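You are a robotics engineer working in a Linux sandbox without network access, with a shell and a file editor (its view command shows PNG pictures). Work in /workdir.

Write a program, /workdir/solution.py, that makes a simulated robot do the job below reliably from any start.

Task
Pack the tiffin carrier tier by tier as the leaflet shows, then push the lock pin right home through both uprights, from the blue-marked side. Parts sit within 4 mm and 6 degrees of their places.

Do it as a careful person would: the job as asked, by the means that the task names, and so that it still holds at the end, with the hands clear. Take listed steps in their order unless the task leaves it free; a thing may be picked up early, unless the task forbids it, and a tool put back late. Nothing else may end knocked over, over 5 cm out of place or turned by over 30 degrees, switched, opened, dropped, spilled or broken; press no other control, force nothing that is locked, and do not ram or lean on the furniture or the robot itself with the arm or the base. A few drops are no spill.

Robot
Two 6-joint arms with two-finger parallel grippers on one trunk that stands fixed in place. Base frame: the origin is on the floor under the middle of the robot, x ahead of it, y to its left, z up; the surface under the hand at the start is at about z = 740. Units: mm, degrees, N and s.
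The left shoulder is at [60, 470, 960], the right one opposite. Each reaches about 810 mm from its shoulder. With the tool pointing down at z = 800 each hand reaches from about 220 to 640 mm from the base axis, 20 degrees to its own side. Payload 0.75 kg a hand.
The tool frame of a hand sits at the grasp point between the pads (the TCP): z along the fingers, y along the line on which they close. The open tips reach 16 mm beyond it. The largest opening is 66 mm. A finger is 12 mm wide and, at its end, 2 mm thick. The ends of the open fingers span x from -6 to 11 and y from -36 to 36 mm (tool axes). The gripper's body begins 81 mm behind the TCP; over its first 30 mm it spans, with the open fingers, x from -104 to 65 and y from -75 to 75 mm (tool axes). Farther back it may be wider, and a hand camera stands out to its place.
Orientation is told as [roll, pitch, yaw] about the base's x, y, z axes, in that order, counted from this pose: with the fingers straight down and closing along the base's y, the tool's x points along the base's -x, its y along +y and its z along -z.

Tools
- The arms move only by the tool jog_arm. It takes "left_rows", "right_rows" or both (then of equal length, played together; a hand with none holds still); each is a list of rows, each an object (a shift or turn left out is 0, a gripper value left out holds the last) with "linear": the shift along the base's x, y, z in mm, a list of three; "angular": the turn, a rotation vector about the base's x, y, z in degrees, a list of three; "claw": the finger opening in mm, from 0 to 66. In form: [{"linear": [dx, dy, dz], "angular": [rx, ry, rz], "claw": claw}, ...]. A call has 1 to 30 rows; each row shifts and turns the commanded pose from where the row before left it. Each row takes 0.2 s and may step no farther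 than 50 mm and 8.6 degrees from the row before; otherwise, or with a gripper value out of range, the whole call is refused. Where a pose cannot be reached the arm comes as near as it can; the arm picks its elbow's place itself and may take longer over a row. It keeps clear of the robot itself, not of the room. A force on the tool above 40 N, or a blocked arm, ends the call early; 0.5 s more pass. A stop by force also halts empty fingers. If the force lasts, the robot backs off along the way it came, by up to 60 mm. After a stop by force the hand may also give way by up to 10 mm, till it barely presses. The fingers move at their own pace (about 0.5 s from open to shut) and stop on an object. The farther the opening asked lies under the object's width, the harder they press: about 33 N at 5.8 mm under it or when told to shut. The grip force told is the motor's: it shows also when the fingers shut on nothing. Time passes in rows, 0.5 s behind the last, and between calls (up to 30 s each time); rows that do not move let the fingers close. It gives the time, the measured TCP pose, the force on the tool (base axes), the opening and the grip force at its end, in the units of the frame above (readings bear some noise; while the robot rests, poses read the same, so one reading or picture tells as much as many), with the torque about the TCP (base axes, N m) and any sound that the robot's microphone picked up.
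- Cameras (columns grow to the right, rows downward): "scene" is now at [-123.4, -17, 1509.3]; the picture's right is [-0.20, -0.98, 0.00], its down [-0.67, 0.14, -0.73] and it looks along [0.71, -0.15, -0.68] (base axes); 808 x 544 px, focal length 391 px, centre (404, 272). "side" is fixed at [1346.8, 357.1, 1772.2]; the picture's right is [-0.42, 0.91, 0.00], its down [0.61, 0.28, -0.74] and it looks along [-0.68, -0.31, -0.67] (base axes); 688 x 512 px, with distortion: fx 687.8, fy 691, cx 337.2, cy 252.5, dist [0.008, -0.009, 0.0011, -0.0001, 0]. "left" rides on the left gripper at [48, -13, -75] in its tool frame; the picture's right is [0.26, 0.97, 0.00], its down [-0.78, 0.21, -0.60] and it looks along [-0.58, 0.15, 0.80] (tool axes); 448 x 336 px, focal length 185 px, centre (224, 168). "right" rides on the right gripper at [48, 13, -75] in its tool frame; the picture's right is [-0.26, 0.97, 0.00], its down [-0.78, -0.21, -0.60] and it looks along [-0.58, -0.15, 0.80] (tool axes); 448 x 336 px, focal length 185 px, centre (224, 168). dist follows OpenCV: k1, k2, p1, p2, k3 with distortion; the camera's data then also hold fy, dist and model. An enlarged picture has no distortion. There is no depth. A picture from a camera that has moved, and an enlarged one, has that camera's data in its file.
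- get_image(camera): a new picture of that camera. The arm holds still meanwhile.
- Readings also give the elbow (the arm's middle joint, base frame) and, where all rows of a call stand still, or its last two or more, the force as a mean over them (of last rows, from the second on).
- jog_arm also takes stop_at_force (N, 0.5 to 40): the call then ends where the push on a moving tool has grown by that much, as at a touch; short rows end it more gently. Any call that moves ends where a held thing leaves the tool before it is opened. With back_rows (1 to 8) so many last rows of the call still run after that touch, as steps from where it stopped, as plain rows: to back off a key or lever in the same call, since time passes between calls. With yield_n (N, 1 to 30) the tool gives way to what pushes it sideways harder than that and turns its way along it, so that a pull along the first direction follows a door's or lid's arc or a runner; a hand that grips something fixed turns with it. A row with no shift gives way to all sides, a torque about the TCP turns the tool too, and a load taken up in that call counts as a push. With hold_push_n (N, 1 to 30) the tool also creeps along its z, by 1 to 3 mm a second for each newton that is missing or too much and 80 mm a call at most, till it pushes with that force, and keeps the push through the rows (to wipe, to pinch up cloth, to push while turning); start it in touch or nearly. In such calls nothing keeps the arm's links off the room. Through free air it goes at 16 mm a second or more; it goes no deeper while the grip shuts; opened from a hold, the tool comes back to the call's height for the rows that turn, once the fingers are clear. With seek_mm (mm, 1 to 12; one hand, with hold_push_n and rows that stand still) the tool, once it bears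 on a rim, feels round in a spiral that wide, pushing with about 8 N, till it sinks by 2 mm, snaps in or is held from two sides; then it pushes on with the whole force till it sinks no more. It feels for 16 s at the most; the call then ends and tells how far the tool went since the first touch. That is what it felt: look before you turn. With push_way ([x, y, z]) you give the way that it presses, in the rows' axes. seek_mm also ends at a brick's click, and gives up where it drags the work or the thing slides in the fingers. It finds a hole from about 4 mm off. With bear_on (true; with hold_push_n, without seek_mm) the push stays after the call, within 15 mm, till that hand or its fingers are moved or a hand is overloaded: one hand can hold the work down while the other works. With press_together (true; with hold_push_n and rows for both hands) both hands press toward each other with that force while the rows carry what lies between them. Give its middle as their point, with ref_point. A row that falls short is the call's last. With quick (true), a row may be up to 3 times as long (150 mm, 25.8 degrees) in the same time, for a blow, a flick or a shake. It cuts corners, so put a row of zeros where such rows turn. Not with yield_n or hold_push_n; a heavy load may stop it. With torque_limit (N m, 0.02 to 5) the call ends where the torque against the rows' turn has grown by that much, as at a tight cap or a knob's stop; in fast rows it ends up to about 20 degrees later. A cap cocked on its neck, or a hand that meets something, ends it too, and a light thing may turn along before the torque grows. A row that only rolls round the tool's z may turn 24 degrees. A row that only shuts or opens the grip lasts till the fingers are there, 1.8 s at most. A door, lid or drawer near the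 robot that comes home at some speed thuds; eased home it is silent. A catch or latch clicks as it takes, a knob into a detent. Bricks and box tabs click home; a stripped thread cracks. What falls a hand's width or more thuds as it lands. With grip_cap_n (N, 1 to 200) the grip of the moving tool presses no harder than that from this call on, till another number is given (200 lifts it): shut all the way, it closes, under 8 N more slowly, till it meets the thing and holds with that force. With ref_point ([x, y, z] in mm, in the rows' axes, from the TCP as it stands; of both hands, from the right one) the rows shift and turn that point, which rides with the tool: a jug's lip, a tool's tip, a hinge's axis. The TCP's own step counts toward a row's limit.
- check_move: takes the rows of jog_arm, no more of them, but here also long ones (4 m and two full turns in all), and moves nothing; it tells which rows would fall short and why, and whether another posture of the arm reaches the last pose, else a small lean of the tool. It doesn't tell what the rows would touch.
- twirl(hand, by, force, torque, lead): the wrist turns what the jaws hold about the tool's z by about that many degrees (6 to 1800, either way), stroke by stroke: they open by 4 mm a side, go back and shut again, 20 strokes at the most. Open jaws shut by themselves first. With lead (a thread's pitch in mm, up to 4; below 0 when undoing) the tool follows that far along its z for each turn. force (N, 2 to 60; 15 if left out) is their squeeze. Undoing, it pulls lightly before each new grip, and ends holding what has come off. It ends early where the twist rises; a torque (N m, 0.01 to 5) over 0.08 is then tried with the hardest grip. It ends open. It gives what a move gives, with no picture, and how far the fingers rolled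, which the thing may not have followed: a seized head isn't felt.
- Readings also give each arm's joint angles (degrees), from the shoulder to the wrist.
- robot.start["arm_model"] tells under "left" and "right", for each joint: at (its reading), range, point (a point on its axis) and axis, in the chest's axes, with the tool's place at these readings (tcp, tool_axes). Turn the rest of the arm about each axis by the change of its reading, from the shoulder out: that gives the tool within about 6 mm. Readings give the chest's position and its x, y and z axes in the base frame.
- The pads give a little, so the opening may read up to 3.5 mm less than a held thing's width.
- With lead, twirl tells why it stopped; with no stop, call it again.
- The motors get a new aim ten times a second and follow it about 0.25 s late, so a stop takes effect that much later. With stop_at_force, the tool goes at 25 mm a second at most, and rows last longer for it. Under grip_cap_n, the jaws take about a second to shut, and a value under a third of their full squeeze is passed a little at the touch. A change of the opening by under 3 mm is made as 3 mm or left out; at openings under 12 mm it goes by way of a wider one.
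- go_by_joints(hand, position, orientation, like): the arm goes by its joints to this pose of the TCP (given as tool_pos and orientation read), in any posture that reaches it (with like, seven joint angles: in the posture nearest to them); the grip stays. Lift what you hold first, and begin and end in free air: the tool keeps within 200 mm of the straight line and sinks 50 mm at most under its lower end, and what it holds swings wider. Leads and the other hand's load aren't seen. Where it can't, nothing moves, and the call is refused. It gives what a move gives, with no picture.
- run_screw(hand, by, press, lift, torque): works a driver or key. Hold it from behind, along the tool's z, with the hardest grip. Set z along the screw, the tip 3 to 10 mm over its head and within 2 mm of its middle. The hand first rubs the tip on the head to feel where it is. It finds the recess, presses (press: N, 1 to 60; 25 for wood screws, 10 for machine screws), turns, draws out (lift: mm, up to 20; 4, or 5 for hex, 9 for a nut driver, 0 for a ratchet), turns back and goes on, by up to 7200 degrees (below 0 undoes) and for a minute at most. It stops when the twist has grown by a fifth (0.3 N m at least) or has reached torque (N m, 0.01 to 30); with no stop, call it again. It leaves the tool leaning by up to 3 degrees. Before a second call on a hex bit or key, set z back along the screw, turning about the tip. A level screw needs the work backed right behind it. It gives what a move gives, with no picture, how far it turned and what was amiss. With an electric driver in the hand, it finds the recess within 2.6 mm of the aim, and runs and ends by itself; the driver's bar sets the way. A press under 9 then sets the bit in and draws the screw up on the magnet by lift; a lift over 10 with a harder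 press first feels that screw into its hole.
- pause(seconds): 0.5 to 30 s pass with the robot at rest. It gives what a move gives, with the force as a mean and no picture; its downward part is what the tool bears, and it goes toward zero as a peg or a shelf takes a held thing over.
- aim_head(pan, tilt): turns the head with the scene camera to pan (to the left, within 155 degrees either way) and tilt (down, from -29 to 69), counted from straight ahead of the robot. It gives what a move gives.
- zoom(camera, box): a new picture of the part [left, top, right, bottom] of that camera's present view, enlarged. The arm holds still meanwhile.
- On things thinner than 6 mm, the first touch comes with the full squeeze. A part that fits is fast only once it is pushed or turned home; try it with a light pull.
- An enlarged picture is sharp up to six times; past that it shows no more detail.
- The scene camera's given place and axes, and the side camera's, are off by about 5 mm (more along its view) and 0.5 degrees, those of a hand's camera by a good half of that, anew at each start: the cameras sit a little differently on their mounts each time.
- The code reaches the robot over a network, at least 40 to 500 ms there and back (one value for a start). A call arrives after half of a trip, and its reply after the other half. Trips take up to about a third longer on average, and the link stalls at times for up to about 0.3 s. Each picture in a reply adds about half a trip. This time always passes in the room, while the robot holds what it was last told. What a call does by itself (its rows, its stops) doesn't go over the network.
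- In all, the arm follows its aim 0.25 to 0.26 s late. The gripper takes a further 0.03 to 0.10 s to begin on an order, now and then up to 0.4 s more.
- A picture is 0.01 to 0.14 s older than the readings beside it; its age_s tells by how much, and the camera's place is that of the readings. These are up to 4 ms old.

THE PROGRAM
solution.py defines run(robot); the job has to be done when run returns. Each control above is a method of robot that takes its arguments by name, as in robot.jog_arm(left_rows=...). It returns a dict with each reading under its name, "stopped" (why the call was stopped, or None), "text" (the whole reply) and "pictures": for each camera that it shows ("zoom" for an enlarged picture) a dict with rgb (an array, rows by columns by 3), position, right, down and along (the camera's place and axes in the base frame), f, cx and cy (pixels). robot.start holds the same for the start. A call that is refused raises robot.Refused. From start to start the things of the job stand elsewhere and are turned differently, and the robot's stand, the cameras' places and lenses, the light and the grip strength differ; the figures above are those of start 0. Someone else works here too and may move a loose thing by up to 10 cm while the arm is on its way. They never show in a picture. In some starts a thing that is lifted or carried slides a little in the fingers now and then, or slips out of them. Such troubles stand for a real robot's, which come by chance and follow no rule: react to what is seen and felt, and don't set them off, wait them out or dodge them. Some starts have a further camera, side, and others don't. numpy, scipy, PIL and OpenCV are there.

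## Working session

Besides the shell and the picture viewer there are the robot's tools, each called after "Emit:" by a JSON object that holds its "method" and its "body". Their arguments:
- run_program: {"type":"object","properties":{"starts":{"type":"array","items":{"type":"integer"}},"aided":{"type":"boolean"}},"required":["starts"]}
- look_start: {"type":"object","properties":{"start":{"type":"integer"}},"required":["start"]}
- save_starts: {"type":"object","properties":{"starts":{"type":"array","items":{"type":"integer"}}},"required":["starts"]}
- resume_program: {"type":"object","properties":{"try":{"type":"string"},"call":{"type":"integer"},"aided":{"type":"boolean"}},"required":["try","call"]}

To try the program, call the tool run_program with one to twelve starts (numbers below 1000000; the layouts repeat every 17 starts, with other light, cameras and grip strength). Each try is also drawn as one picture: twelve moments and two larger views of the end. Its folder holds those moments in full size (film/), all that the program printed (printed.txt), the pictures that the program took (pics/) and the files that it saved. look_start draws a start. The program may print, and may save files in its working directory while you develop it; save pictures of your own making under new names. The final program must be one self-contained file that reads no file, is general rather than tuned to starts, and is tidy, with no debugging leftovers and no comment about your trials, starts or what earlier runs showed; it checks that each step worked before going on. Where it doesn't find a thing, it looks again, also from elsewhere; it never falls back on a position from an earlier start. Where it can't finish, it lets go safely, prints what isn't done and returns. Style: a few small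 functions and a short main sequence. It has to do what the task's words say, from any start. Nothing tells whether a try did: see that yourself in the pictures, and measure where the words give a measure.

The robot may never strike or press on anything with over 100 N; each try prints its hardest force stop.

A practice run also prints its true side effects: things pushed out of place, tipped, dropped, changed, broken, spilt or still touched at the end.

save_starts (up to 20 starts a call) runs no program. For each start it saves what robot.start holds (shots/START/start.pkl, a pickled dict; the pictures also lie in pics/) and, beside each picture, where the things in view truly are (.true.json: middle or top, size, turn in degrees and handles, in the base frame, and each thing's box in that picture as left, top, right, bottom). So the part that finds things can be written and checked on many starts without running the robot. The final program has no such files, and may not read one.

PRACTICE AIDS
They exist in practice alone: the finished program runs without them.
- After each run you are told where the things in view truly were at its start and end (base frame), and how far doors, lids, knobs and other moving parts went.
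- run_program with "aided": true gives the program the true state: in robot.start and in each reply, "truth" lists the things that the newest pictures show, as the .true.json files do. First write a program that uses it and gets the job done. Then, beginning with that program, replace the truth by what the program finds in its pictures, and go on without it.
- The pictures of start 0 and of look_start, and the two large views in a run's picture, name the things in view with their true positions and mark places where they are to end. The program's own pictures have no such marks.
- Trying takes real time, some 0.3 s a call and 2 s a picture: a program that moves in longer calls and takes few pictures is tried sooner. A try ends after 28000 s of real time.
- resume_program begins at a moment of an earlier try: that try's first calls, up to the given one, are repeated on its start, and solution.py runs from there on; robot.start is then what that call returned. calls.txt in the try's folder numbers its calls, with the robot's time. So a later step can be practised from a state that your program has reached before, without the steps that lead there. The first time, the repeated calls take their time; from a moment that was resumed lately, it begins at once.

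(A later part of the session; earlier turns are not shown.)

View /workdir/runs/049_start209/film.png

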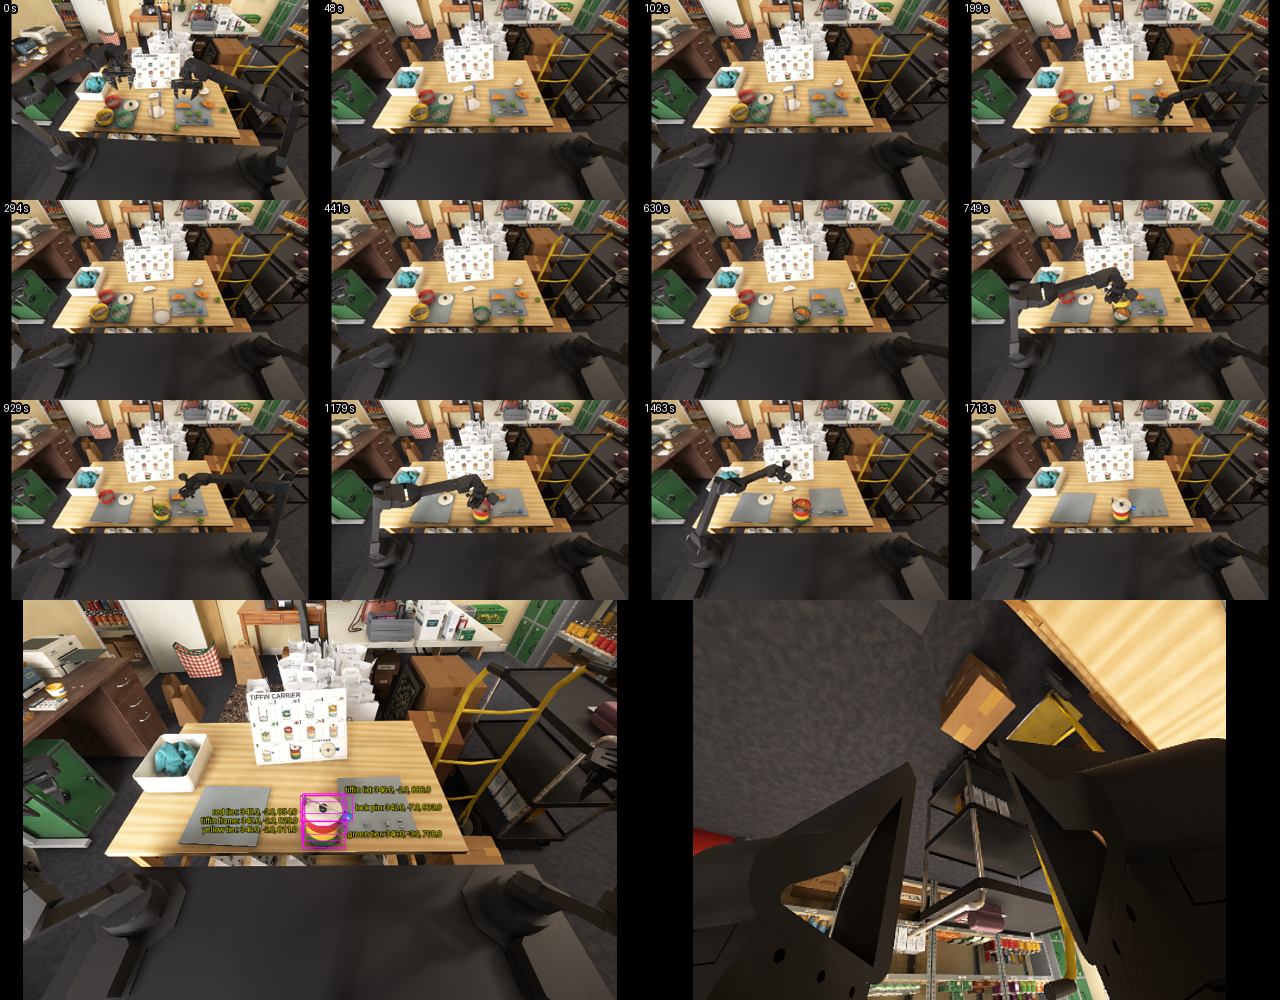

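```bash
cd /workdir; cat runs/049_start209/printed.txt; wc -l runs/049_start209/calls.txt; sed -n 1,5p runs/049_start209/calls.txt | cut -c1-200; ls runs/049_start209/pics | wc -l; cat src/b_vision.py
```

```text
Looking again: the right arm was stopped: stopped in row 5 (right hand): the held thing left the tool; the commanded pose is now the measured one
The carrier is packed and locked.
950 runs/049_start209/calls.txt
1 0.1 s get_image
2 0.4 s get_image
3 1.6 s aim_head
4 1.7 s get_image
5 8.6 s jog_arm
1088


# --------------------------------------------------------------------- vision

Fit = namedtuple('Fit', 'pose score count weight pull')
CHANNELS = np.float32([[1 / 3, 1 / 3, 1 / 3], [0.9, -0.9, 0], [0.45, 0.45, -0.9]]).T
RANDOM = np.random.default_rng(0)
SWEEP_CELL = 4.0
FAIR_FIT, GOOD_FIT, SURE_FIT = 0.46, 0.56, 0.68


def camera_pose(data):
    left, _, right = np.linalg.svd(np.c_[data['right'], data['down'], data['along']])
    out = pose(*data['position'])
    out[:3, :3] = left @ right
    return out


class Picture:
    """A picture with its contrast-normalised gradients. Points are given in the camera's frame."""

    def __init__(self, data):
        self.rgb = np.asarray(data['rgb'], np.float32)
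        self.focal, self.centre = data['f'], np.array([data['cx'], data['cy']])
        self.size = np.array(self.rgb.shape[1::-1])
        image = cv2.GaussianBlur(self.rgb, (0, 0), 1.0) @ CHANNELS
        level = 8 * (cv2.GaussianBlur(image[..., 0], (0, 0), 5) + 0.3 * image[..., 0].mean() + 1)[..., None]
        self.gradient = cv2.Sobel(image, -1, 1, 0) / level, cv2.Sobel(image, -1, 0, 1) / level
        self.pyramid, self.fingers = [], np.zeros(self.rgb.shape[:2], np.uint8)

    def project(self, points):
        return points[..., :2] / np.maximum(points[..., 2:], 1) * self.focal + self.centre

    def sample(self, image, points):
        """An image of this picture's size, read where the points show; zero outside."""
        return cv2.remap(image, (self.project(points) - 0.5).astype(np.float32), None, cv2.INTER_LINEAR)

    def outline(self, shape, frame):
        image = np.zeros(self.rgb.shape[:2], np.uint8)
        for block in shape.blocks:
            pixels = np.clip(self.project(apply(frame, block)), -9000, 9000).astype(np.int32)
            cv2.fillConvexPoly(image, cv2.convexHull(pixels), 1)
        return image

    def across(self, frame, points, tangents):
        """The pixels of edge samples and the edge normals there."""
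        pixels = self.project(apply(frame, points))
        along = self.project(apply(frame, points + 0.1 * tangents)) - pixels
        return pixels, along[..., ::-1] * (-1, 1) / (norm(along, axis=-1, keepdims=True) + 1e-9)

    def edge_map(self, level):
        """Edge evidence in eight directions, at the size halved so many times. The fingers' edges are left out."""
        if not self.pyramid:
            angles = np.arange(8, dtype=np.float32) * np.pi / 8
            slopes = np.dstack([norm(self.gradient[0] * np.cos(a) + self.gradient[1] * np.sin(a), axis=2)
                                for a in angles])
            top = slopes.max(2, keepdims=True)
            sharp = np.maximum(top - 0.9 * cv2.GaussianBlur(top, (0, 0), 2)[..., None], 0)
            evidence = (slopes / (top + 1e-6)) ** 8 * sharp ** 2 / (sharp ** 2 + 0.008 ** 2)
            evidence[cv2.dilate(self.fingers, np.ones((9, 9))) > 0] = 0
            for _ in range(5):
                near, far = (cv2.GaussianBlur(evidence, (0, 0), blur) for blur in (1.2, 4))
                self.pyramid.append(near - 0.6 * far)
                evidence = cv2.pyrDown(evidence)
        return self.pyramid[level]

    def evidence(self, pixels, normals, level, reach=0):
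        """How well a set of samples lies on edges; with a reach, for each shift by up to so many cells."""
        edges = self.edge_map(level)
        column, row = np.moveaxis(np.clip(pixels / 2 ** level, 0, np.array(edges.shape[1::-1]) - 1).astype(int), -1, 0)
        direction = np.round(np.arctan2(normals[..., 1], normals[..., 0]) * 8 / np.pi).astype(int) % 8
        if not reach:
            return edges[row, column, direction].mean(-1)
        padded = np.pad(np.moveaxis(edges, 2, 0), ((0, 0), (reach, reach), (reach, reach)))
        return sliding_window_view(padded, (2 * reach + 1,) * 2, (1, 2))[direction, row, column].mean(-3)

    def nearest_edges(self, pixels, normals, reach):
        """How far along each normal an edge lies, and how well it agrees (0 to 1)."""
        steps = np.arange(-int(2.5 * reach + 2), int(2.5 * reach + 2) + 1)
        slope = 0
        for aside in (-2, 0, 2):
            row = pixels + aside * normals[:, ::-1] * (1, -1) - 0.5
            grid = (row[:, None] + steps[:, None] * normals[:, None]).astype(np.float32)
            for gradient, part in zip(self.gradient, normals.T):
                slope = slope + cv2.remap(gradient, grid, None, cv2.INTER_LINEAR) * part[:, None, None] / 3
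        slope = norm(slope, axis=2)
        before, here, after = slope[:, :-2], slope[:, 1:-1], slope[:, 2:]
        offset = steps[1:-1] + np.clip(0.5 * (before - after) / (before - 2 * here + after - 1e-9), -0.5, 0.5)
        weight = (here >= before) * (here > after) * here ** 2 / (here ** 2 + 0.02 ** 2)
        weight *= np.exp(-0.5 * (offset / reach) ** 2)
        best = np.arange(len(pixels)), weight.argmax(1)
        return offset[best], weight[best]


def visible(picture, shape, frame, blockers):
    """The samples of a shape that show in the picture; blockers are pairs of shape and pose."""
    points = shape.edges(position(inv(frame)))
    seen = apply(frame, points)
    pixels = picture.project(seen)
    shown = np.flatnonzero((seen[:, 2] > 15) & (pixels > 3).all(1) & (pixels < picture.size - 3).all(1))
    for blocker, place in blockers:
        rays = seen[shown] / norm(seen[shown], axis=1, keepdims=True)
        if (norm(np.cross(rays, position(place)), axis=1) < blocker.size).any():
            shown = shown[~blocker.hides(apply(inv(place), seen[shown]), position(inv(place)))]
    return points[shown], shape.tangents[shown]


def search(picture, points, tangents, start, spread):
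    """Cross-entropy search, coarse to fine, for the pose at which the samples lie on edges."""
    root = np.linalg.cholesky(spread)
    some = RANDOM.permutation(len(points))[:160]
    points, tangents = points[some], tangents[some]
    moved = picture.project(apply(start @ poses(root.T), points)) - picture.project(apply(start, points))
    coarsest = int(np.clip(np.log2(np.sqrt((moved ** 2).sum((0, 2)).mean()) / 3.5), 0, 4))
    mean, cov = np.zeros(6), np.eye(6)
    for level in np.repeat(np.arange(coarsest, -1, -1), 3):
        normals = picture.across(start @ pose(*root @ mean), points, tangents)[1]
        tries = RANDOM.multivariate_normal(mean, cov, 600)
        score = picture.evidence(picture.project(apply(start @ poses(tries @ root.T), points)), normals, level)
        best = tries[np.argsort(0.005 * abs(score.max()) * (tries ** 2).sum(1) - score)[:30]]
        mean, cov = best.mean(0), 1.6 * np.cov(best.T) + 0.05 * cov
    return start @ pose(*root @ mean)


def sweep(picture, kind, camera, place, rest, blockers):
    """The likeliest poses of a part that rests so within 30 mm of a place: three level ones, then five tilted ones."""
    shape, resting, middle = kind.shape, kind.shape.resting(rest), apply(inv(camera), place[None])[0]
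    level = int(np.clip(np.log2(SWEEP_CELL * picture.focal / middle[2]), 0, 4))
    cell = 2 ** level * middle[2] / picture.focal
    reach, step = int(30 / cell) + 1, min(8, np.degrees(9 / shape.size))
    tilts = poses([(0, 0, 0, x * step, y * step, 0) for x, y in product(range(-3, 4), repeat=2) if x * x + y * y < 11])
    votes, frames = [], []
    for angle in np.arange(0, 360 if rest else kind.turn, np.degrees(9 / shape.radius)):
        start = inv(camera) @ pose(*place, rz=angle) @ resting
        points, tangents = visible(picture, shape, start, blockers + [(shape, start)])
        some = RANDOM.permutation(len(points))[:120]
        if len(some) >= 25:
            maps = picture.evidence(*picture.across(start @ tilts, points[some], tangents[some]), level, reach)
            for tilt, shifts in zip(tilts, maps):
                row, column = np.unravel_index(shifts.argmax(), shifts.shape)
                shifted = camera @ pose(cell * (column - reach), cell * (row - reach)) @ start @ tilt
                votes.append(shifts.max())
                frames.append(slid_to(shifted, camera, place[2] + resting[2, 3]))
    ranked = [frames[i] for i in np.argsort(votes)[::-1]]
    return (distinct((frame for frame in ranked if lean(frame) < 1), 3, shape)
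            + distinct((frame for frame in ranked if lean(frame) > 1), 5, shape))


def distinct(frames, count, shape):
    """So many of the first poses that put the shape in clearly different places."""
    chosen = []
    for frame in frames:
        if all(norm(apply(frame - other, shape.corners), axis=1).max() > 0.3 * shape.size for other in chosen):
            chosen.append(frame)
        if len(chosen) == count:
            break
    return chosen


def spin(picture, points, tangents, start, reach):
    """The pose turned about its own z, within reach, so that most samples lie on edges."""
    frames = start @ poses(np.arange(-reach, reach, 0.7)[:, None] * np.eye(6)[5])
    return frames[picture.evidence(*picture.across(frames, points, tangents), 1).argmax()]


def refine(picture, points, tangents, frame, start, spread):
    """Gauss-Newton steps towards the nearest edges. The worst confirmed shift or turn weighs in the score."""
    for reach in (3, 2.5, 2, 1.5, 1.5, 1.5):
        pixels, normals = picture.across(frame, points, tangents)
        offset, weight = picture.nearest_edges(pixels, normals, reach)
        nudged = picture.project(apply(frame @ poses(0.01 * np.eye(6)), points))
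        slope = ((nudged - pixels) * normals).sum(2) / 0.01
        scale = picture.focal / apply(frame, points)[:, 2]
        trust = weight * min(0.2, 30 / len(points)) / (0.5 ** 2 + (0.15 * scale) ** 2)
        score = (weight.mean() + min(np.average(weight, weights=row ** 2 + 1e-3) for row in slope)) / 2
        fit = Fit(frame, score, len(points), slope * trust @ slope.T, slope * trust @ offset)
        frame = frame @ pose(*solve(fit.weight + inv(spread), fit.pull - solve(spread, twist(start, frame))))
    return fit


def fit_floor(shape, frame):
    """The spread left in the best of fits: most where only size tells, in depth and in a rod's tilt towards the eye."""
    eye = position(inv(frame))
    depth, tilt = np.r_[0.01 * eye, 0, 0, 0], np.r_[0, 0, 0, np.cross(shape.rod_axis, eye) / norm(eye)]
    return np.diag(np.square(np.repeat((0.25, 0.15), 3))) + np.outer(depth, depth) + np.outer(tilt, tilt)


def fit_shape(picture, shape, start, spread, blockers, solid=True):
    """The best of the fits from the expected pose, from a search around it and from a sweep of the heading."""
    def samples(frame):
        return visible(picture, shape, frame, blockers + [(shape, frame)] * solid)

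    def better(fit, frame):
        shown = samples(frame)
        other = refine(picture, *shown, frame, start, spread) if len(shown[0]) >= least else fit
        return other if other.score > fit.score else fit

    expected = samples(start)
    least = max(25, 0.6 * len(expected[0]))
    best = better(Fit(start, 0, 0, np.zeros((6, 6)), np.zeros(6)), start)
    if best.count and (best.score < SURE_FIT or np.trace(spread - fit_floor(shape, start)) > 12):
        best = better(best, search(picture, *expected, start, spread))
    if best.count and spread[5, 5] > 9 and len(samples(best.pose)[0]):
        best = better(best, spin(picture, *samples(best.pose), best.pose, 3 * np.sqrt(spread[5, 5])))
    damping = inv(np.eye(6) + best.weight @ fit_floor(shape, best.pose))
    return best._replace(weight=damping @ best.weight, pull=damping @ best.pull)


class TableView:
    """A picture as the table would look from straight above, with the outlines of some known parts."""

    PITCH = 3.0
    GRID = np.dstack(np.meshgrid(np.arange(190, 961, PITCH), np.arange(-690, 691, PITCH), indexing='ij'))

    def __init__(self, picture, camera, parts):
        self.picture, self.camera = picture, camera
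        self.outlines = {part: picture.outline(part.shape, inv(camera) @ part.pose()) for part in parts}
        colours = self.sample(picture.rgb, 0)[(abs(self.GRID - (490, 0)) < (200, 500)).all(2)]
        colours = np.log(colours[colours.any(1)] + 8)
        warm_first = np.argsort(colours[:, 2] - colours[:, 0])
        self.wood = np.median(colours[warm_first[len(colours) // 7:len(colours) // 2]], axis=0)

    def sample(self, image, height):
        points = np.dstack([self.GRID, np.full(self.GRID.shape[:2], TABLE + height)])
        return self.picture.sample(image, apply(inv(self.camera), points))

    def covered(self, parts, height=0, margin=9):
        image = sum((self.outlines.get(part, 0) for part in parts), np.zeros(self.picture.rgb.shape[:2], np.uint8))
        return cv2.dilate(self.sample(image, height), np.ones((2 * int(margin / self.PITCH) + 1,) * 2)) > 0

    def colours(self, height):
        red, green, blue = np.moveaxis(np.log(self.sample(self.picture.rgb, height) + 8) - self.wood, 2, 0)
        return np.dstack([(red + green + blue) / 3, red - green, blue - green])

    def coloured(self, kind, raised):
        """Points on patches of the kind's colour."""
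        height, slack = kind.blob[1] + raised, COLOUR_SLACK.get(kind.colour, (0.6, 0.2, 0.25))
        like = np.exp(-0.5 * (((self.colours(height) - kind.colour) / slack) ** 2).sum(2))
        return self.blobs(like, kind.blob[0], height)

    def strange(self, kind, earlier):
        """Points on patches of any colour that stand out from their surroundings and from an earlier view."""
        now = self.colours(kind.blob[1])
        around = cv2.medianBlur(np.uint8(np.clip(50 * now + 150, 0, 255)), 41) / 50 - 3
        stands_out, changed = (np.minimum(norm((now - other) * (1, 2, 2), axis=2) / 0.6, 1) ** 2
                               for other in (around, earlier.colours(kind.blob[1])))
        return self.blobs(stands_out * changed, *kind.blob)

    def blobs(self, like, radius, height):
        """The middles of patches of about that radius outside the known parts, the likeliest first."""
        like = like * ~self.covered(self.outlines, height, margin=3)
        near, far = (cv2.GaussianBlur(like, (0, 0), share * radius / self.PITCH) for share in (0.7, 1.3))
        score = near - far
        peaks = (score == cv2.dilate(score, np.ones((7, 7)))) & (score > 0.015) & (self.GRID[..., 0] < 800)
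        for place in self.GRID[peaks][np.argsort(-score[peaks])]:
            for _ in range(3):
                weight = (like > 0.3) * (norm(self.GRID - place, axis=2) < 1.5 * radius) + 1e-9 * near
                place = np.average(self.GRID, axis=(0, 1), weights=weight)
            yield np.r_[place, TABLE + height]

    def tones(self):
        """Brightness, red over green and blue over red on the table's plane."""
        light, red, blue = np.moveaxis(cv2.medianBlur(self.colours(0).astype(np.float32), 3), 2, 0)
        return light, red, blue - red

    def cells(self, points):
        index = np.round((points[..., :2] - self.GRID[0, 0]) / self.PITCH).astype(int)
        return tuple(np.moveaxis(np.clip(index, 0, np.array(self.GRID.shape[:2]) - 1), -1, 0))

    def room(self, lifted, points):
        """How far the bare table reaches around each grid point, without the lifted parts and up to the points."""
        light, red, cool = self.tones()
        bare = (light > -0.85) & (abs(red) < 0.25) & (cool > -0.43) & (cool < 0.32 + 0.3 * np.maximum(light, 0))
        bare &= cv2.morphologyEx(light, cv2.MORPH_GRADIENT, np.ones((3, 3))) < 0.3
        bare = cv2.medianBlur((bare | self.covered(lifted)).astype(np.uint8), 3)
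        taken = np.zeros_like(bare)
        taken[self.cells(points)] = taken[[0, -1]] = taken[:, [0, -1]] = 1
        bare[cv2.dilate(taken, np.ones((5, 5))) > 0] = 0
        return cv2.distanceTransform(bare, cv2.DIST_L2, 5) * self.PITCH

    def basket(self):
        """Points on a box around the teal cloth, big enough for the basket that it lies in."""
        _, red, blue = np.moveaxis(self.colours(70), 2, 0)
        teal = cv2.morphologyEx(np.uint8((red < -0.55) & (blue > 0.25)), cv2.MORPH_OPEN, np.ones((9, 9)))
        cloth = self.GRID[(teal > 0) & ~self.covered(self.outlines, 70)]
        if len(cloth) < 400:
            return np.zeros((0, 3))
        low, high = np.percentile(cloth, (1, 99), axis=0) + [(-60, -45), (60, 45)]
        return np.array(list(product(*np.linspace(low, high, 16).T, TABLE + np.array([40, 75, 110]))))

    def leaflet(self):
        """Points on a wall along the foot of the tall white things at the back."""
        light, _, cool = self.tones()
        white = np.uint8((light > -0.2) & (cool > 0.28) & (self.GRID[..., 0] > 640) & ~self.covered(self.outlines))
        for operation, size in ((cv2.MORPH_CLOSE, (3, 31)), (cv2.MORPH_OPEN, (15, 15))):
            white = cv2.morphologyEx(white, operation, np.ones(size))
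        labels = cv2.connectedComponents(white)[1]
        tall = (np.isin(labels, labels[-30:]) & (labels > 0)).astype(np.uint8)
        foot = self.GRID[tall > cv2.erode(tall, np.ones((3, 3)))][::4]
        return np.array([(*place, TABLE + z) for place in foot for z in range(20, 261, 30)]).reshape(-1, 3)


# ----------------------------------------------------------------- estimation

class Belief:
    """A Kalman filter over small corrections, six numbers to a key."""

    def __init__(self):
        self.slots, self.mean, self.cov = {}, np.zeros(0), np.zeros((0, 0))

    def __getitem__(self, key):
        return self.mean[self.slots[key]]

    def reset(self, key, spread):
        if key not in self.slots:
            self.slots[key] = slice(len(self.mean), len(self.mean) + 6)
            self.mean, self.cov = np.pad(self.mean, (0, 6)), np.pad(self.cov, (0, 6))
        self.drift(key, spread, keep=0)

    def drift(self, key, spread, keep=1.0):
        slot = self.slots[key]
        self.mean[slot] *= keep
        self.cov[slot] *= keep
        self.cov[:, slot] *= keep
        self.cov[slot, slot] += np.diag(np.square(spread))

    def slope(self, predict, keys):
        """How the predicted pose changes with each number of the state."""
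        middle, slope = predict(), np.zeros((6, len(self.mean)))
        for key in set(keys):
            for i in range(self.slots[key].start, self.slots[key].stop):
                self.mean[i] += 0.01
                slope[:, i] = twist(middle, predict()) / 0.01
                self.mean[i] -= 0.01
        return slope

    def spread(self, predict, keys):
        slope = self.slope(predict, keys)
        return slope @ self.cov @ slope.T

    def update(self, predict, keys, fit):
        """Take in a fit of the predicted pose."""
        weight, prior = fit.weight, self.mean.copy()
        for _ in range(2):
            slope = self.slope(predict, keys)
            gain = self.cov @ slope.T @ inv(np.eye(6) + weight @ slope @ self.cov @ slope.T)
            miss = slope @ (self.mean - prior) - twist(fit.pose, predict())
            self.mean = prior + gain @ (weight @ miss + fit.pull)
        self.cov = self.cov - gain @ weight @ slope @ self.cov
        self.cov = (self.cov + self.cov.T) / 2


class Part:
    """A part that lies loose (no holder), is in a hand, or is packed on another part."""

    def __init__(self, kind, belief):
        self.kind, self.shape, self.belief = kind, kind.shape, belief
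        self.holder, self.anchor, self.known = None, np.eye(4), False
        self.fallen, self.held_width, self.moves = False, 0, 0

    def set(self, frame, spread, holder=None):
        self.holder, self.known = holder, True
        self.anchor = inv(holder.pose()) @ frame if holder else frame
        self.belief.reset(self, spread * self.kind.freedom)
        if not holder:
            self.fallen = bool(self.kind.falls and lean(frame) > FALLEN_LEAN)

    def foot(self):
        """The point under the part's origin at the height of its lowest corner."""
        return np.r_[position(self.pose())[:2], apply(self.pose(), self.shape.corners)[:, 2].min()]

    def lose(self):
        self.holder, self.known = None, False

    def loosen(self, shift, turn):
        self.belief.drift(self, np.repeat((shift, turn), 3) * self.freedom())

    def root(self):
        """The part that this one is packed into in the end, or itself."""
        return self.holder.root() if isinstance(self.holder, Part) else self

    def freedom(self):
        """A frame that stands flat on the table stays so, with all that is packed into it."""
        root = self.root()
        return self.kind.freedom * (FLAT if root.kind is FRAME and not root.holder and lean(root.pose()) < 2 else ANY)

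    def pose(self):
        frame = self.anchor @ pose(*self.belief[self])
        return self.holder.pose() @ frame if self.holder else frame

    def keys(self):
        return [self] + (self.holder.keys() if self.holder else [])
```

```bash
cd /workdir && cat src/d_cell.py
```

```text
# -------------------------------------------------------------------- looking

Attempt = namedtuple('Attempt', 'score fit pose spread')


class Cell:
    """The robot and all that it knows about the table."""

    def __init__(self, robot):
        self.robot, self.belief = robot, Belief()
        self.arms = [Arm(hand, robot, self.belief) for hand in ('left', 'right')]
        robot.aim_head(pan=0, tilt=50)
        self.head = Camera('scene', robot, self.belief)
        self.stock = [Part(kind, self.belief) for kind in KINDS for _ in range(kind.count)]
        self.frame, self.fences, self.view, self.stale = self.stock[0], np.zeros((0, 3)), None, True
        self.refuted, self.first_view = [], None

    def known(self, *kinds):
        return [part for part in self.stock if part.root().known and any(part.kind is kind for kind in kinds or KINDS)]

    def loose(self, *kinds):
        return [part for part in self.known(*kinds) if not part.holder]

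    def missing(self, kind):
        return [part for part in self.stock if part.kind is kind and not part.known]

    def packed(self, *kinds):
        return [part for kind in kinds for part in self.stock if part.kind is kind and part.root() is not part]

    def held(self, arm=None):
        return next((part for part in self.stock if part.holder in ([arm] if arm else self.arms)), None)

    def blockers(self, camera, part):
        shapes = [(other.shape, other.pose()) for other in self.known() if other is not part]
        for arm in self.arms:
            shapes += [(arm.fingers(), arm.pose())] if arm is camera.arm else arm.shapes()
        return [(shape, inv(camera.pose()) @ place) for shape, place in shapes]

    def relation(self, camera, part):
        """The part's pose before the camera, and the keys that it depends on."""
        return lambda: inv(camera.pose()) @ part.pose(), camera.keys() + part.keys()

    def spread(self, camera, part):
        predict, keys = self.relation(camera, part)
        return self.belief.spread(predict, keys) + fit_floor(part.shape, predict()) + 0.15 * np.eye(6)

    def picture(self, camera, parts):
        """An enlarged picture of wherever these parts may be."""
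        pixels = []
        for part in parts:
            root = np.linalg.cholesky(self.spread(camera, part))
            frames = inv(camera.pose()) @ part.pose() @ poses(2.5 * np.r_[root.T, -root.T])
            pixels.append(camera.lens.project(apply(frames, part.shape.corners)).reshape(-1, 2))
        pixels = np.vstack(pixels)
        picture = camera.zoom(pixels.min(0) - 4, pixels.max(0) + 4)
        if camera.arm:
            picture.fingers = picture.outline(camera.arm.fingers(), inv(camera.pose()) @ camera.arm.pose())
        return picture

    def fit(self, camera, picture, part, wider=0):
        spread = self.spread(camera, part) + np.diag(np.square(wider * part.freedom()))
        return fit_shape(picture, part.shape, inv(camera.pose()) @ part.pose(), spread, self.blockers(camera, part))

    def measure(self, camera, picture, part):
        """Update a part from a picture: True if it is seen, False if it is not there, None if hidden."""
        predict, keys = self.relation(camera, part)
        fit = self.fit(camera, picture, part)
        shown = fit.count
        if shown < 30:
            return None
        for wider in (6, 0, 9):
            if fit.score < GOOD_FIT:
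                other = self.fit(camera, picture, part, wider)
                fit = other if (other.score - fit.score) * np.sqrt(other.count) > 0.2 * wider else fit
        change = twist(predict(), fit.pose)
        jumped = change @ solve(self.spread(camera, part), change) > 30
        if fit.score < (GOOD_FIT if jumped else FAIR_FIT):
            return False if shown >= 60 else None
        if jumped:
            part.root().loosen(6 + norm(change[:3]), 6 + norm(change[3:]))
        self.belief.update(predict, keys, fit)
        return True

    def look(self, camera, *parts):
        picture = self.picture(camera, parts)
        return [self.measure(camera, picture, part) for part in parts]

    def calibrate(self, arm):
        """Find how a hand's camera sits, from its picture of the fingertips."""
        def predict():
            return inv(arm.camera.pose()) @ arm.pose()

        pixels = arm.camera.lens.project(apply(predict(), arm.fingers().points))
        picture = arm.camera.zoom(pixels.min(0) - 15, pixels.max(0) + 15)
        fit = fit_shape(picture, arm.fingers(), predict(), self.belief.spread(predict, [arm.camera]), [], solid=False)
        if fit.score > SURE_FIT:
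            self.belief.update(predict, [arm.camera], fit)
            arm.calibrated = True

    def register(self, arm):
        """Measure the parts that a hand sees best, the thin frame last. Tells how many of them the head sees too."""
        def shown(part):
            frame = inv(arm.camera.pose()) @ part.pose()
            blockers = self.blockers(arm.camera, part) + [(part.shape, frame)]
            return len(visible(arm.camera.lens, part.shape, frame, blockers)[0])

        best = sorted(self.known(*KINDS[1:]), key=shown, reverse=True)[:3]
        return sum(self.look(self.head, part) == [True] and self.look(arm.camera, part) == [True]
                   for part in best + self.known(FRAME) if shown(part) > 100)

    def attempt(self, camera, picture, part, start):
        """Fit a part from a guess. The score favours standing level and is zero for an unlikely fit."""
        tilted = lean(start) > 1
        spread = np.array([5, 5, 6, 5, 5, 4] if tilted else [5, 5, 0.2 if part.kind is FRAME else 4, 0.1, 0.1, 4])
        part.set(start, spread)
        fit = self.fit(camera, picture, part)
        found = camera.pose() @ fit.pose
        likely = fit.count >= (0.4 * len(part.shape.points) if camera.arm else 60) and abs(found - start)[2, 3] < 28
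        part.lose()
        return Attempt(likely * (fit.score - 0.02 * tilted), fit, slid_to(found, camera.pose(), start[2, 3]), spread)

    def find(self, camera, part, places, rests=(0,)):
        """Try to find a part about one of these places on a line of sight: turned any way, tilted or fallen."""
        kind = part.kind
        middle = apply(inv(camera.pose()), places[-1:] + (0, 0, 0.4 * kind.shape.corners[:, 2].max()))[0]
        pixel, half = camera.lens.project(middle), 0.8 * (kind.shape.size + 40) * camera.lens.focal / middle[2]
        picture = camera.zoom(pixel - half, pixel + half)
        attempts = [self.attempt(camera, picture, part, start) for place, rest in product(places, rests)
                    for start in sweep(picture, kind, camera.pose(), place, rest, self.blockers(camera, part))]
        for _ in range(3):
            attempts.sort(key=lambda attempt: -attempt.score)
            attempts += [self.attempt(camera, picture, part, best.pose) for best in attempts[:1]]
        best = max(attempts, key=lambda attempt: attempt.score, default=None)
        if not best or not self.credible(kind, best):
            return False
        place = best.pose if best.spread[3] > 1 else level(best.pose, best.pose[2, 3])
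        part.set(place, best.spread * (2, 2, 1, 1, 1, 2))
        self.belief.update(*self.relation(camera, part), best.fit)
        if kind is FRAME:
            self.face_blue(camera, picture)
        return True

    def find_swung(self, part):
        """Try to find a held part that has swung far round between the pads."""
        arm, was = part.holder, part.pose()
        starts = arm.pose() @ poses(np.arange(-60, 61, 8)[:, None] * np.eye(6)[4]) @ inv(arm.pose()) @ was
        part.set(was, np.repeat((3, 20), 3), arm)
        picture, fits = self.picture(self.head, [part]), []
        for start in starts:
            part.set(start, 3, arm)
            fits.append(self.fit(self.head, picture, part))
        best = max(fits, key=lambda fit: fit.score * (fit.count >= 60))
        found = best.count >= 60 and best.score > (GOOD_FIT + SURE_FIT) / 2
        part.set(self.head.pose() @ best.pose if found else was, 4, arm)
        return found and any([self.look(camera, part)[0] for camera in (self.head, arm.camera)])

    def credible(self, kind, find):
        """Whether a find is good enough and no known part. It takes more if it lies fallen or it was refuted before."""
        others = [other.pose() for other in self.known() if kind is not FRAME and other is not self.frame]
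        nearest, second, *_ = sorted([apart(find.pose, other) for other in self.refuted] + [np.inf] * 2)
        refuted = nearest < 25 or second < 60
        needed = SURE_FIT if refuted else (GOOD_FIT + SURE_FIT) / 2 if lean(find.pose) > FALLEN_LEAN else GOOD_FIT
        return find.score > needed and all(norm(twist(find.pose, other)[:3]) > 15 for other in others)

    def forget(self, part, refuted):
        """Take a part as missing. Refuted means that it may never have been there."""
        self.refuted += [part.pose()] * refuted
        part.lose()

    def face_blue(self, camera, picture):
        """Turn the frame's axes so that +x is the blue-marked side."""
        band = np.array([list(product([UPRIGHT_X], range(-6, 7, 2), range(140, 155, 2)))], float)
        blues = []
        for angle in (0, 180):
            points = apply(inv(camera.pose()) @ self.frame.pose() @ pose(rz=angle), band)
            red, _, blue = picture.sample(picture.rgb, points)[0].T
            blues.append(np.log((blue + 8) / (red + 8)).mean())
        if blues[1] > blues[0]:
            self.frame.set(self.frame.pose() @ pose(rz=180), 3 * self.frame.freedom())
            self.measure(camera, picture, self.frame)

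    def places(self, camera, kind, spot, thorough):
        """Where a part may stand whose patch shows at that spot: on the table or, if thorough, on other things."""
        ray = position(camera.pose()) - spot
        rest = np.r_[spot[:2], TABLE + (0 if kind is FRAME else 5)]
        if not thorough:
            return rest[None]
        if kind is FRAME:
            return rest + np.outer((0, -30, -60, 30), ray * (1, 1, 0) / ray[2])
        top = 5 + (TIER_HEIGHT - 5) * len(self.packed(*TIERS))
        stacked = rest + np.outer((max(top - 42, 0), top, 150), ray / ray[2])
        near = [place for place in stacked for frame in self.known(FRAME) if apart(pose(*place), frame.pose()) < 100]
        return np.array([rest, rest + 25 * ray / ray[2], *near])

    def find_all(self, camera, picture, kind, thorough=False):
        """Try the likeliest patches, coloured or strange; whether all parts of the kind are known then."""
        top = self.packed(*TIERS)[-1:] if kind is FRAME else []
        view = TableView(picture, camera.pose(), self.known(kind) if thorough else self.known())
        coloured = view.coloured(top[0].kind, top[0].pose()[2, 3] - TABLE) if top else view.coloured(kind, 0)
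        handled = any(part.held_width for part in self.stock if part.kind is kind)
        strange = view.strange(kind, self.first_view) if kind.falls and handled and not thorough else ()
        for spots, rests, patience in ((strange, (0, *kind.falls), 4), (coloured, (0,), 6)):
            for spot in spots:
                if not self.missing(kind) or not patience:
                    break
                places = self.places(camera, kind, spot, thorough)
                patience -= not self.find(camera, self.missing(kind)[0], places, rests)
        return not self.missing(kind)

    def survey(self):
        """Check the parts that lie loose, and look for those that are missing."""
        for part in self.loose():
            just_moved = part is self.frame and part.moves and not self.packed(GREEN)
            if just_moved or self.look(self.head, part) == [False]:
                self.find(self.head, part, part.foot()[None])
        picture = self.head.overview()
        for kind in filter(self.missing, KINDS):
            self.find_all(self.head, picture, kind)
        self.view = TableView(picture, self.head.pose(), self.known())
        self.first_view = self.first_view or self.view
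        self.fences, self.stale = np.vstack([self.view.leaflet(), self.view.basket()]), False
```

```bash
cd /workdir && sed -n '40,$p' src/a_geometry.py
```

```text
    return out


def pose(x=0, y=0, z=0, rx=0, ry=0, rz=0):
    out = np.eye(4)
    out[:3, :3] = cv2.Rodrigues(np.radians([float(rx), float(ry), float(rz)]))[0]
    out[:3, 3] = x, y, z
    return out


def twist(start, end):
    """The shift and rotation vector from one pose to another, in the axes of the first."""
    step = inv(start) @ end
    return np.r_[step[:3, 3], np.degrees(Rotation.from_matrix(step[:3, :3]).as_rotvec())]


def apply(frames, points):
    return points @ np.swapaxes(frames[..., :3, :3], -1, -2) + frames[..., None, :3, 3]


def position(frames):
    return frames[..., :3, 3]


def apart(frames, other):
    """The level distance between poses."""
    return norm(frames[..., :2, 3] - other[:2, 3], axis=-1)


def heading(frames):
    return np.degrees(np.arctan2(frames[..., 1, 0], frames[..., 0, 0]))


def lean(frame):
    return np.degrees(np.arccos(np.clip(frame[2, 2], -1, 1)))


def level(frame, z):
    """The pose set upright at that height."""
    return pose(*position(frame)[:2], z, rz=heading(frame))


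def slid_to(frame, eye, z):
    """The pose moved along the line of sight from that eye, to that height."""
    ray = position(frame) - position(eye)
    return pose(*ray * (z - frame[2, 3]) / ray[2]) @ frame


def between(start, end, step):
    """Poses on the straight way, about step mm apart, without the start."""
    way = twist(start, end)
    count = int(max(norm(way[:3]) / step, 3 * norm(way[3:]) / step)) + 1
    return start @ poses(np.linspace(0, 1, count + 1)[1:, None] * way)


def circle(radius, z, count):
    angle = np.arange(count) * 2 * np.pi / count
    return np.c_[radius * np.cos(angle), radius * np.sin(angle), np.full(count, z)]


# --------------------------------------------------------------------- shapes

class Shape:
    """Edge samples to look for in pictures, and convex blocks that hide things and take up room."""

    def __init__(self, rod_axis=(0, 0, 0)):
        self.samples, self.blocks, self.rod_axis = [], [], rod_axis

    def line(self, start, end, count, radius=0):
        """A straight edge or, with a radius, the two outlines of a cylinder about it."""
        way = np.subtract(end, start)
        for share, side in product((np.arange(count) + 0.5) / count, {radius, -radius}):
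            self.samples.append(np.r_[start + share * way, way / norm(way), side])

    def ring(self, radius, z, count, bead=0):
        """A round edge or, with a bead, the outer outline of a tube of that radius along it."""
        self.samples += [(x, y, z, -y / radius, x / radius, 0, bead) for x, y, _ in circle(radius, z, count)]

    def cuboid(self, xs, ys, zs):
        self.blocks.append(list(product(xs, ys, zs)))

    def drum(self, *rims):
        self.blocks.append(np.vstack([circle(radius, z, 20) for radius, z in rims]))

    def wall(self, inner, outer, zs):
        piece = np.array(list(product((inner + 0.3, outer - 0.4), (-7, 7), zs)))
        self.blocks += [apply(pose(rz=angle), piece) for angle in range(0, 360, 12)]

    def finish(self, placed=np.eye(4)):
        samples = np.array(self.samples).reshape(-1, 7)
        self.points = apply(placed, samples[:, :3])
        self.tangents = samples[:, 3:6] @ placed[:3, :3].T
        self.radii = samples[:, 6:]
        self.blocks = [apply(placed, np.array(block, float)) for block in self.blocks]
        faces = [np.unique(ConvexHull(block).equations.round(4), axis=0) for block in self.blocks]
        self.faces = np.vstack(faces).astype(np.float32)
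        self.first_faces = np.cumsum([0] + [len(f) for f in faces[:-1]])
        self.corners = np.vstack(self.blocks)
        self.size, self.radius = norm(self.corners, axis=1).max(), norm(self.corners[:, :2], axis=1).max()
        return self

    def edges(self, eye):
        """The edge samples as they lie for an eye at that place."""
        sight = eye - self.points
        sight -= self.tangents * (sight * self.tangents).sum(1, keepdims=True)
        distance = norm(sight, axis=1, keepdims=True)
        sight, sine = sight / distance, np.clip(self.radii / distance, -1, 1)
        return self.points + self.radii * (np.cross(self.tangents, sight) * np.sqrt(1 - sine ** 2) + sight * sine)

    def resting(self, angle):
        """The pose in which the shape lies on the origin when tipped so far about x."""
        _, y, z = apply(pose(rx=angle), self.corners).T
        return pose(0, -(y.min() + y.max()) / 2, -z.min(), rx=angle)

    def heights(self, points):
        return points.astype(np.float32) @ self.faces[:, :3].T + self.faces[:, 3]

    def distance(self, points):
        """The least distance of the points from the blocks, negative inside."""
        if not len(points):
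            return np.inf
        return np.maximum.reduceat(self.heights(points), self.first_faces, 1).min()

    def hides(self, points, eye):
        near, far = self.heights(points) + 0.35, self.heights(eye) + 0.35
        with np.errstate(all='ignore'):
            crossing = near / (near - far)
        enter = np.maximum.reduceat(np.where(near > 0, np.where(far > 0, 2, crossing), 0), self.first_faces, 1)
        leave = np.minimum.reduceat(np.where((far > 0) & (near <= 0), crossing, 1), self.first_faces, 1)
        return (enter < leave).any(1)


UPRIGHT_X, UPRIGHT_TOP, HOLE_Z = 69.0, 179.0, 164.2
TIER_HEIGHT, FLOOR_Z, BOX_KNOB_Y = 48.0, 6.0, 25.8
PIN_HEAD, PIN_TIP = 13.0, 169.0
FINGER_X, FINGER_Z = 2.5, 16.4


def frame_shape():
    """The blue upright stands on the +x side."""
    shape = Shape()
    for radius, z in ((64, 3.7), (61, 8.5), (57.8, 8.5), (57, 3.7)):
        shape.ring(radius, z, 48)
    shape.drum((64, 0), (64, 3.7))
    shape.wall(57.8, 61, (3, 8.5))
    for end, side in product((1, -1), (1, -1)):
        faces = (end * (UPRIGHT_X - 1.5), end * (UPRIGHT_X + 1.5))
        outline = ((side * 9, 0), (side * 9, 171.5), (side * 4.2, UPRIGHT_TOP), (0, UPRIGHT_TOP))
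        for x in faces:
            shape.line((x, side * 9, 10), (x, side * 9, 171), 28)
            shape.line((x, *outline[1]), (x, *outline[2]), 4)
            shape.line((x, *outline[2]), (x, *outline[3]), 2)
            shape.line((x, side * 4.25, HOLE_Z - 4.25), (x, side * 4.25, HOLE_Z + 4.25), 4)
            shape.line((x, -4.25, HOLE_Z + side * 4.25), (x, 4.25, HOLE_Z + side * 4.25), 4)
        shape.blocks.append([(x, y, z) for x in faces for y, z in outline + ((-side, 0),)])
    return shape.finish()


def tier_shape(dividers):
    """The forks and the first divider lie along x."""
    shape = Shape()
    for radius, z, count in ((60, TIER_HEIGHT, 72), (57.9, TIER_HEIGHT, 72), (60, 4.8, 48), (57, FLOOR_Z, 48)):
        shape.ring(radius, z, count)
    shape.line((0, 0, 5), (0, 0, TIER_HEIGHT), 8, radius=60)
    shape.drum((55, 0), (58, FLOOR_Z))
    shape.wall(57.9, 60, (4.8, TIER_HEIGHT))
    for angle in dividers:
        for side in (0.8, -0.8):
            shape.line(*apply(pose(rz=angle), np.array([(-56, side, 20), (56, side, 20)])), 20)
        shape.blocks.append(apply(pose(rz=angle), np.array(list(product((-57, 57), (-0.8, 0.8), (0, 20))))))
    for end, side in product((1, -1), (1, -1)):
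        for y in (side * 10.2, side * 13.8):
            shape.line((end * 60, y, 38), (end * 76, y, 38), 5)
            shape.line((end * 60, y, 26), (end * 76, y, 26), 3)
            shape.line((end * 76, y, 26), (end * 76, y, 38), 3)
        shape.cuboid((end * 59, end * 76), (side * 10.2, side * 13.8), (26, 38))
    return shape.finish()


def with_knob(shape, foot, bulge, top):
    """Add a knob with these three rims, each a radius and a height."""
    for rim in (foot, bulge, top):
        shape.ring(*rim, int(bulge[0] * 2))
    shape.line((0, 0, foot[1]), (0, 0, bulge[1]), 5, radius=(foot[0] + bulge[0]) / 2)
    shape.drum(foot, bulge, top)
    return shape.finish()


def box_shape():
    """The knob stands on the z axis and the round side faces +y."""
    shape = Shape()
    angle = np.radians(np.linspace(3, 177, 13))
    outline = np.c_[55 * np.cos(angle), 55 * np.sin(angle) - BOX_KNOB_Y]
    foot = outline * (0.963, 0.925) + (0, 0.2)
    for corners, z, share in ((outline, 21, 4), (outline, 17.8, 2), (outline, 3.5, 1), (foot, 0, 2)):
        for i in range(len(corners)):
            shape.line((*corners[i - 1], z), (*corners[i], z), share if i else 8 * share)
    for corner in outline[[0, -1]]:
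        shape.line((*corner, 4), (*corner, 18), 3)
    layers = (outline, 21), (outline, 3.5), (foot, 0)
    shape.blocks.append([(*corner, z) for corners, z in layers for corner in corners])
    return with_knob(shape, (6.45, 21), (7.4, 31.7), (6, 34))


def pot_shape():
    shape = Shape()
    for radius, z, count in ((20.9, 20.9, 48), (21, 17.9, 32), (20.8, 3.3, 12), (19, 0, 28)):
        shape.ring(radius, z, count)
    shape.line((0, 0, 4), (0, 0, 18), 6, radius=20.9)
    shape.drum((19, 0), (20.8, 3.3), (21, 20.9))
    return with_knob(shape, (6.45, 20.9), (7.45, 31.8), (6, 34))


def lid_shape():
    shape = Shape()
    shape.ring(60, 6, 96, bead=0.8)
    shape.drum((54, 0), (60.6, 5.3), (60.3, 6.6))
    return with_knob(shape, (11.7, 7), (13.2, 23), (11.9, 26))


def pin_shape():
    """The middle of the head is the origin and the tip lies on the +x side."""
    shape = Shape(rod_axis=(1, 0, 0))
    shape.line((0, 0, PIN_HEAD), (0, 0, PIN_TIP - 6), 40, radius=2.9)
    shape.line((0, 0, 3 - PIN_HEAD), (0, 0, PIN_HEAD - 3), 10, radius=12)
    for radius, z, count in ((9, -PIN_HEAD, 24), (9, PIN_HEAD, 24), (1, PIN_TIP, 8)):
        shape.ring(radius, z, count)
    shape.drum((9, -PIN_HEAD), (12, 3 - PIN_HEAD), (12, PIN_HEAD - 3), (9, PIN_HEAD))
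    shape.drum((2.9, PIN_HEAD), (2.9, PIN_TIP - 6), (1, PIN_TIP))
    return shape.finish(pose(ry=90))


@lru_cache(maxsize=None)
def hand_shape(opening, fingers_only=False):
    """The gripper in its tool frame; the edge samples outline the fingertips for its own camera."""
    shape = Shape()
    for side in (1, -1):
        front, back = (np.array([x, side * opening / 2, FINGER_Z]) for x in (5.25, -5.25))
        shape.line(front, front + (5.3, side * 15.1, -30), 16)
        shape.line(back, back + (-10.5, side * 2.8, -30), 16)
        shape.line(front, back, 5)
        sections = ((5.5, FINGER_Z, (0, 2)), (28.5, -48, (4, 27)), (28.5, -58, (5, 27)), (20, -74, (5, 27)))
        shape.blocks.append([(end * x, side * (opening / 2 + y), z)
                             for x, z, ys in sections for y in ys for end in (1, -1)])
    if not fingers_only:
        shape.cuboid((-24, 24), (-75, 75), (-101, -73))
        shape.cuboid((20, 63), (-24, 24), (-98, -72))
        shape.cuboid((-113, -25), (-23, 23), (-140, -88))
        shape.cuboid((-40, 34), (-40, 40), (-235, -96))
    return shape.finish(pose(x=FINGER_X))


@lru_cache(maxsize=None)
def forearm_shape():
    shape = Shape()
    shape.cuboid((-40, 340), (-48, 48), (-48, 48))
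    return shape.finish()


# ---------------------------------------------------------------------- parts

# A grip is a tool pose in the part's frame, the width that the fingers close on, and how awkward it is.
Grip = namedtuple('Grip', 'tool width cost')


def grip_at(point, roll, tilt, depth):
    """The tool pose that has the point between its pads, so far up from the fingertips."""
    return pose(*point, rz=roll) @ pose(ry=tilt) @ DOWN @ pose(-FINGER_X, 0, depth - FINGER_Z)


def knob_grips(z, width):
    """Upright or tilted; for the longest reach, with the very tips."""
    ways = [(z, tilt, 7.3 - abs(tilt) / 18, 0) for tilt in (0, 12, -12, 24, -24, 35, -35, 42, -42, 47, -47, -51)]
    return [Grip(grip_at((0, 0, height), roll, tilt, depth), width, cost + (tilt / 20) ** 2)
            for roll, (height, tilt, depth, cost) in product(range(0, 360, 15), ways + [(z + 2, -52, 2.5, 12)])]


def wall_grips():
    return [Grip(pose(rz=side + aside) @ grip_at((59, 0, 36), roll, tilt, 11), 2, (tilt / 10) ** 2 + (aside / 30) ** 2)
            for side, aside, roll, tilt in product((90, -90), range(-40, 41, 10), (90, -90), (0, 10, -10, 20, -20))]


def upright_grips():
    """On the faces of an upright or, less firmly, on its edges."""
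    ways = (90, 3, 0), (-90, 3, 0), (0, 18, 30), (180, 18, 30)
    return [Grip(grip_at((x, 0, 156), roll, tilt, 8 + abs(tilt) / 5), width, cost + (tilt / 20) ** 2)
            for x, (roll, width, cost), tilt in product((UPRIGHT_X, -UPRIGHT_X), ways, range(-45, 46, 15))]


def pin_grips():
    return [Grip(grip_at((-3, 0, 0), roll, tilt, 3.3 - abs(tilt) / 15), 24, (tilt / 15) ** 2 + (roll > 0))
            for roll, tilt in product((0, 180), range(-30, 31, 10))]


def fallen_pot_grips():
    return [Grip(grip_at((0, 0, 11), roll + askew, tilt, 7), 42, abs(askew) / 15)
            for roll, askew, tilt in product((90, -90), (0, 15, -15), range(-165, 181, 15))]


def fallen_box_grips():
    """Across lid and bottom from the round side or the straight one, and across both sides from below."""
    spots = [(pose(0, -BOX_KNOB_Y, 10.5, rz=angle) @ pose(y=46, rx=-90), 21) for angle in (0, 25, -25)]
    spots += [(pose(x, 11 - BOX_KNOB_Y, 10.5, rx=90), 21) for x in (20, -20)] + [(pose(0, 3, 6, rx=180), 50)]
    return [Grip(spot @ pose(rx=askew) @ grip_at((0, 0, 0), roll, tilt, 7), width, (tilt / 20) ** 2 + abs(askew) / 5)
            for (spot, width), askew, roll, tilt in product(spots, (0, 12, -12), (0, 180), (0, 20, -20))]


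# Colours are logarithms relative to the table's: brightness, red over green, blue over green.
# The blob is the radius and the height of the coloured patch. A part looks the same again after the turn.
# Freedom tells which of its three shifts and three turns matter. Falls are the angles that it may lie at after a drop.
Kind = namedtuple('Kind', 'name count shape colour blob turn freedom grips falls fallen_grips', defaults=[(), []])
PALE, STEEL = (0.3, -0.15, 0.3), (0.25, -0.17, 0.35)
COLOUR_SLACK = {PALE: (0.25, 0.09, 0.12), STEEL: (0.35, 0.11, 0.11)}
ANY, ROUND, FLAT = np.ones(6), np.array([1, 1, 1, 1, 1, 0.01]), np.array([1, 1, 0.01, 0.01, 0.01, 1])
FRAME = Kind('frame', 1, frame_shape(), STEEL, (58, 4), 180, ANY, upright_grips())
GREEN = Kind('green tier', 1, tier_shape([0]), (-0.38, -0.68, 0.04), (62, 36), 180, ANY, wall_grips())
YELLOW = GREEN._replace(name='yellow tier', shape=tier_shape([0, 90]), colour=(-0.25, 0.02, -0.65))
RED = GREEN._replace(name='red tier', colour=(-0.75, 0.73, 0.18))
LID = Kind('lid', 1, lid_shape(), PALE, (58, 14), 1, ROUND, knob_grips(17, 26))
RICE = Kind('rice box', 2, box_shape(), PALE, (30, 26), 360, ANY, knob_grips(29, 15),
            (90, -90, 145, -150), fallen_box_grips())
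CURRY = RICE._replace(name='curry box', colour=(-0.31, 0.29, -0.49))
POT = Kind('chutney pot', 4, pot_shape(), (-0.46, -0.48, -0.42), (21, 26), 1, ROUND, knob_grips(29, 15),
           (90, 140, 180), fallen_pot_grips())
PIN = Kind('lock pin', 1, pin_shape(), (-0.48, -0.66, 0.84), (13, 21), 360, np.roll(ROUND, -2), pin_grips())
TIERS = (GREEN, YELLOW, RED)
KINDS = (FRAME, GREEN, YELLOW, RED, LID, CURRY, RICE, POT, PIN)
```

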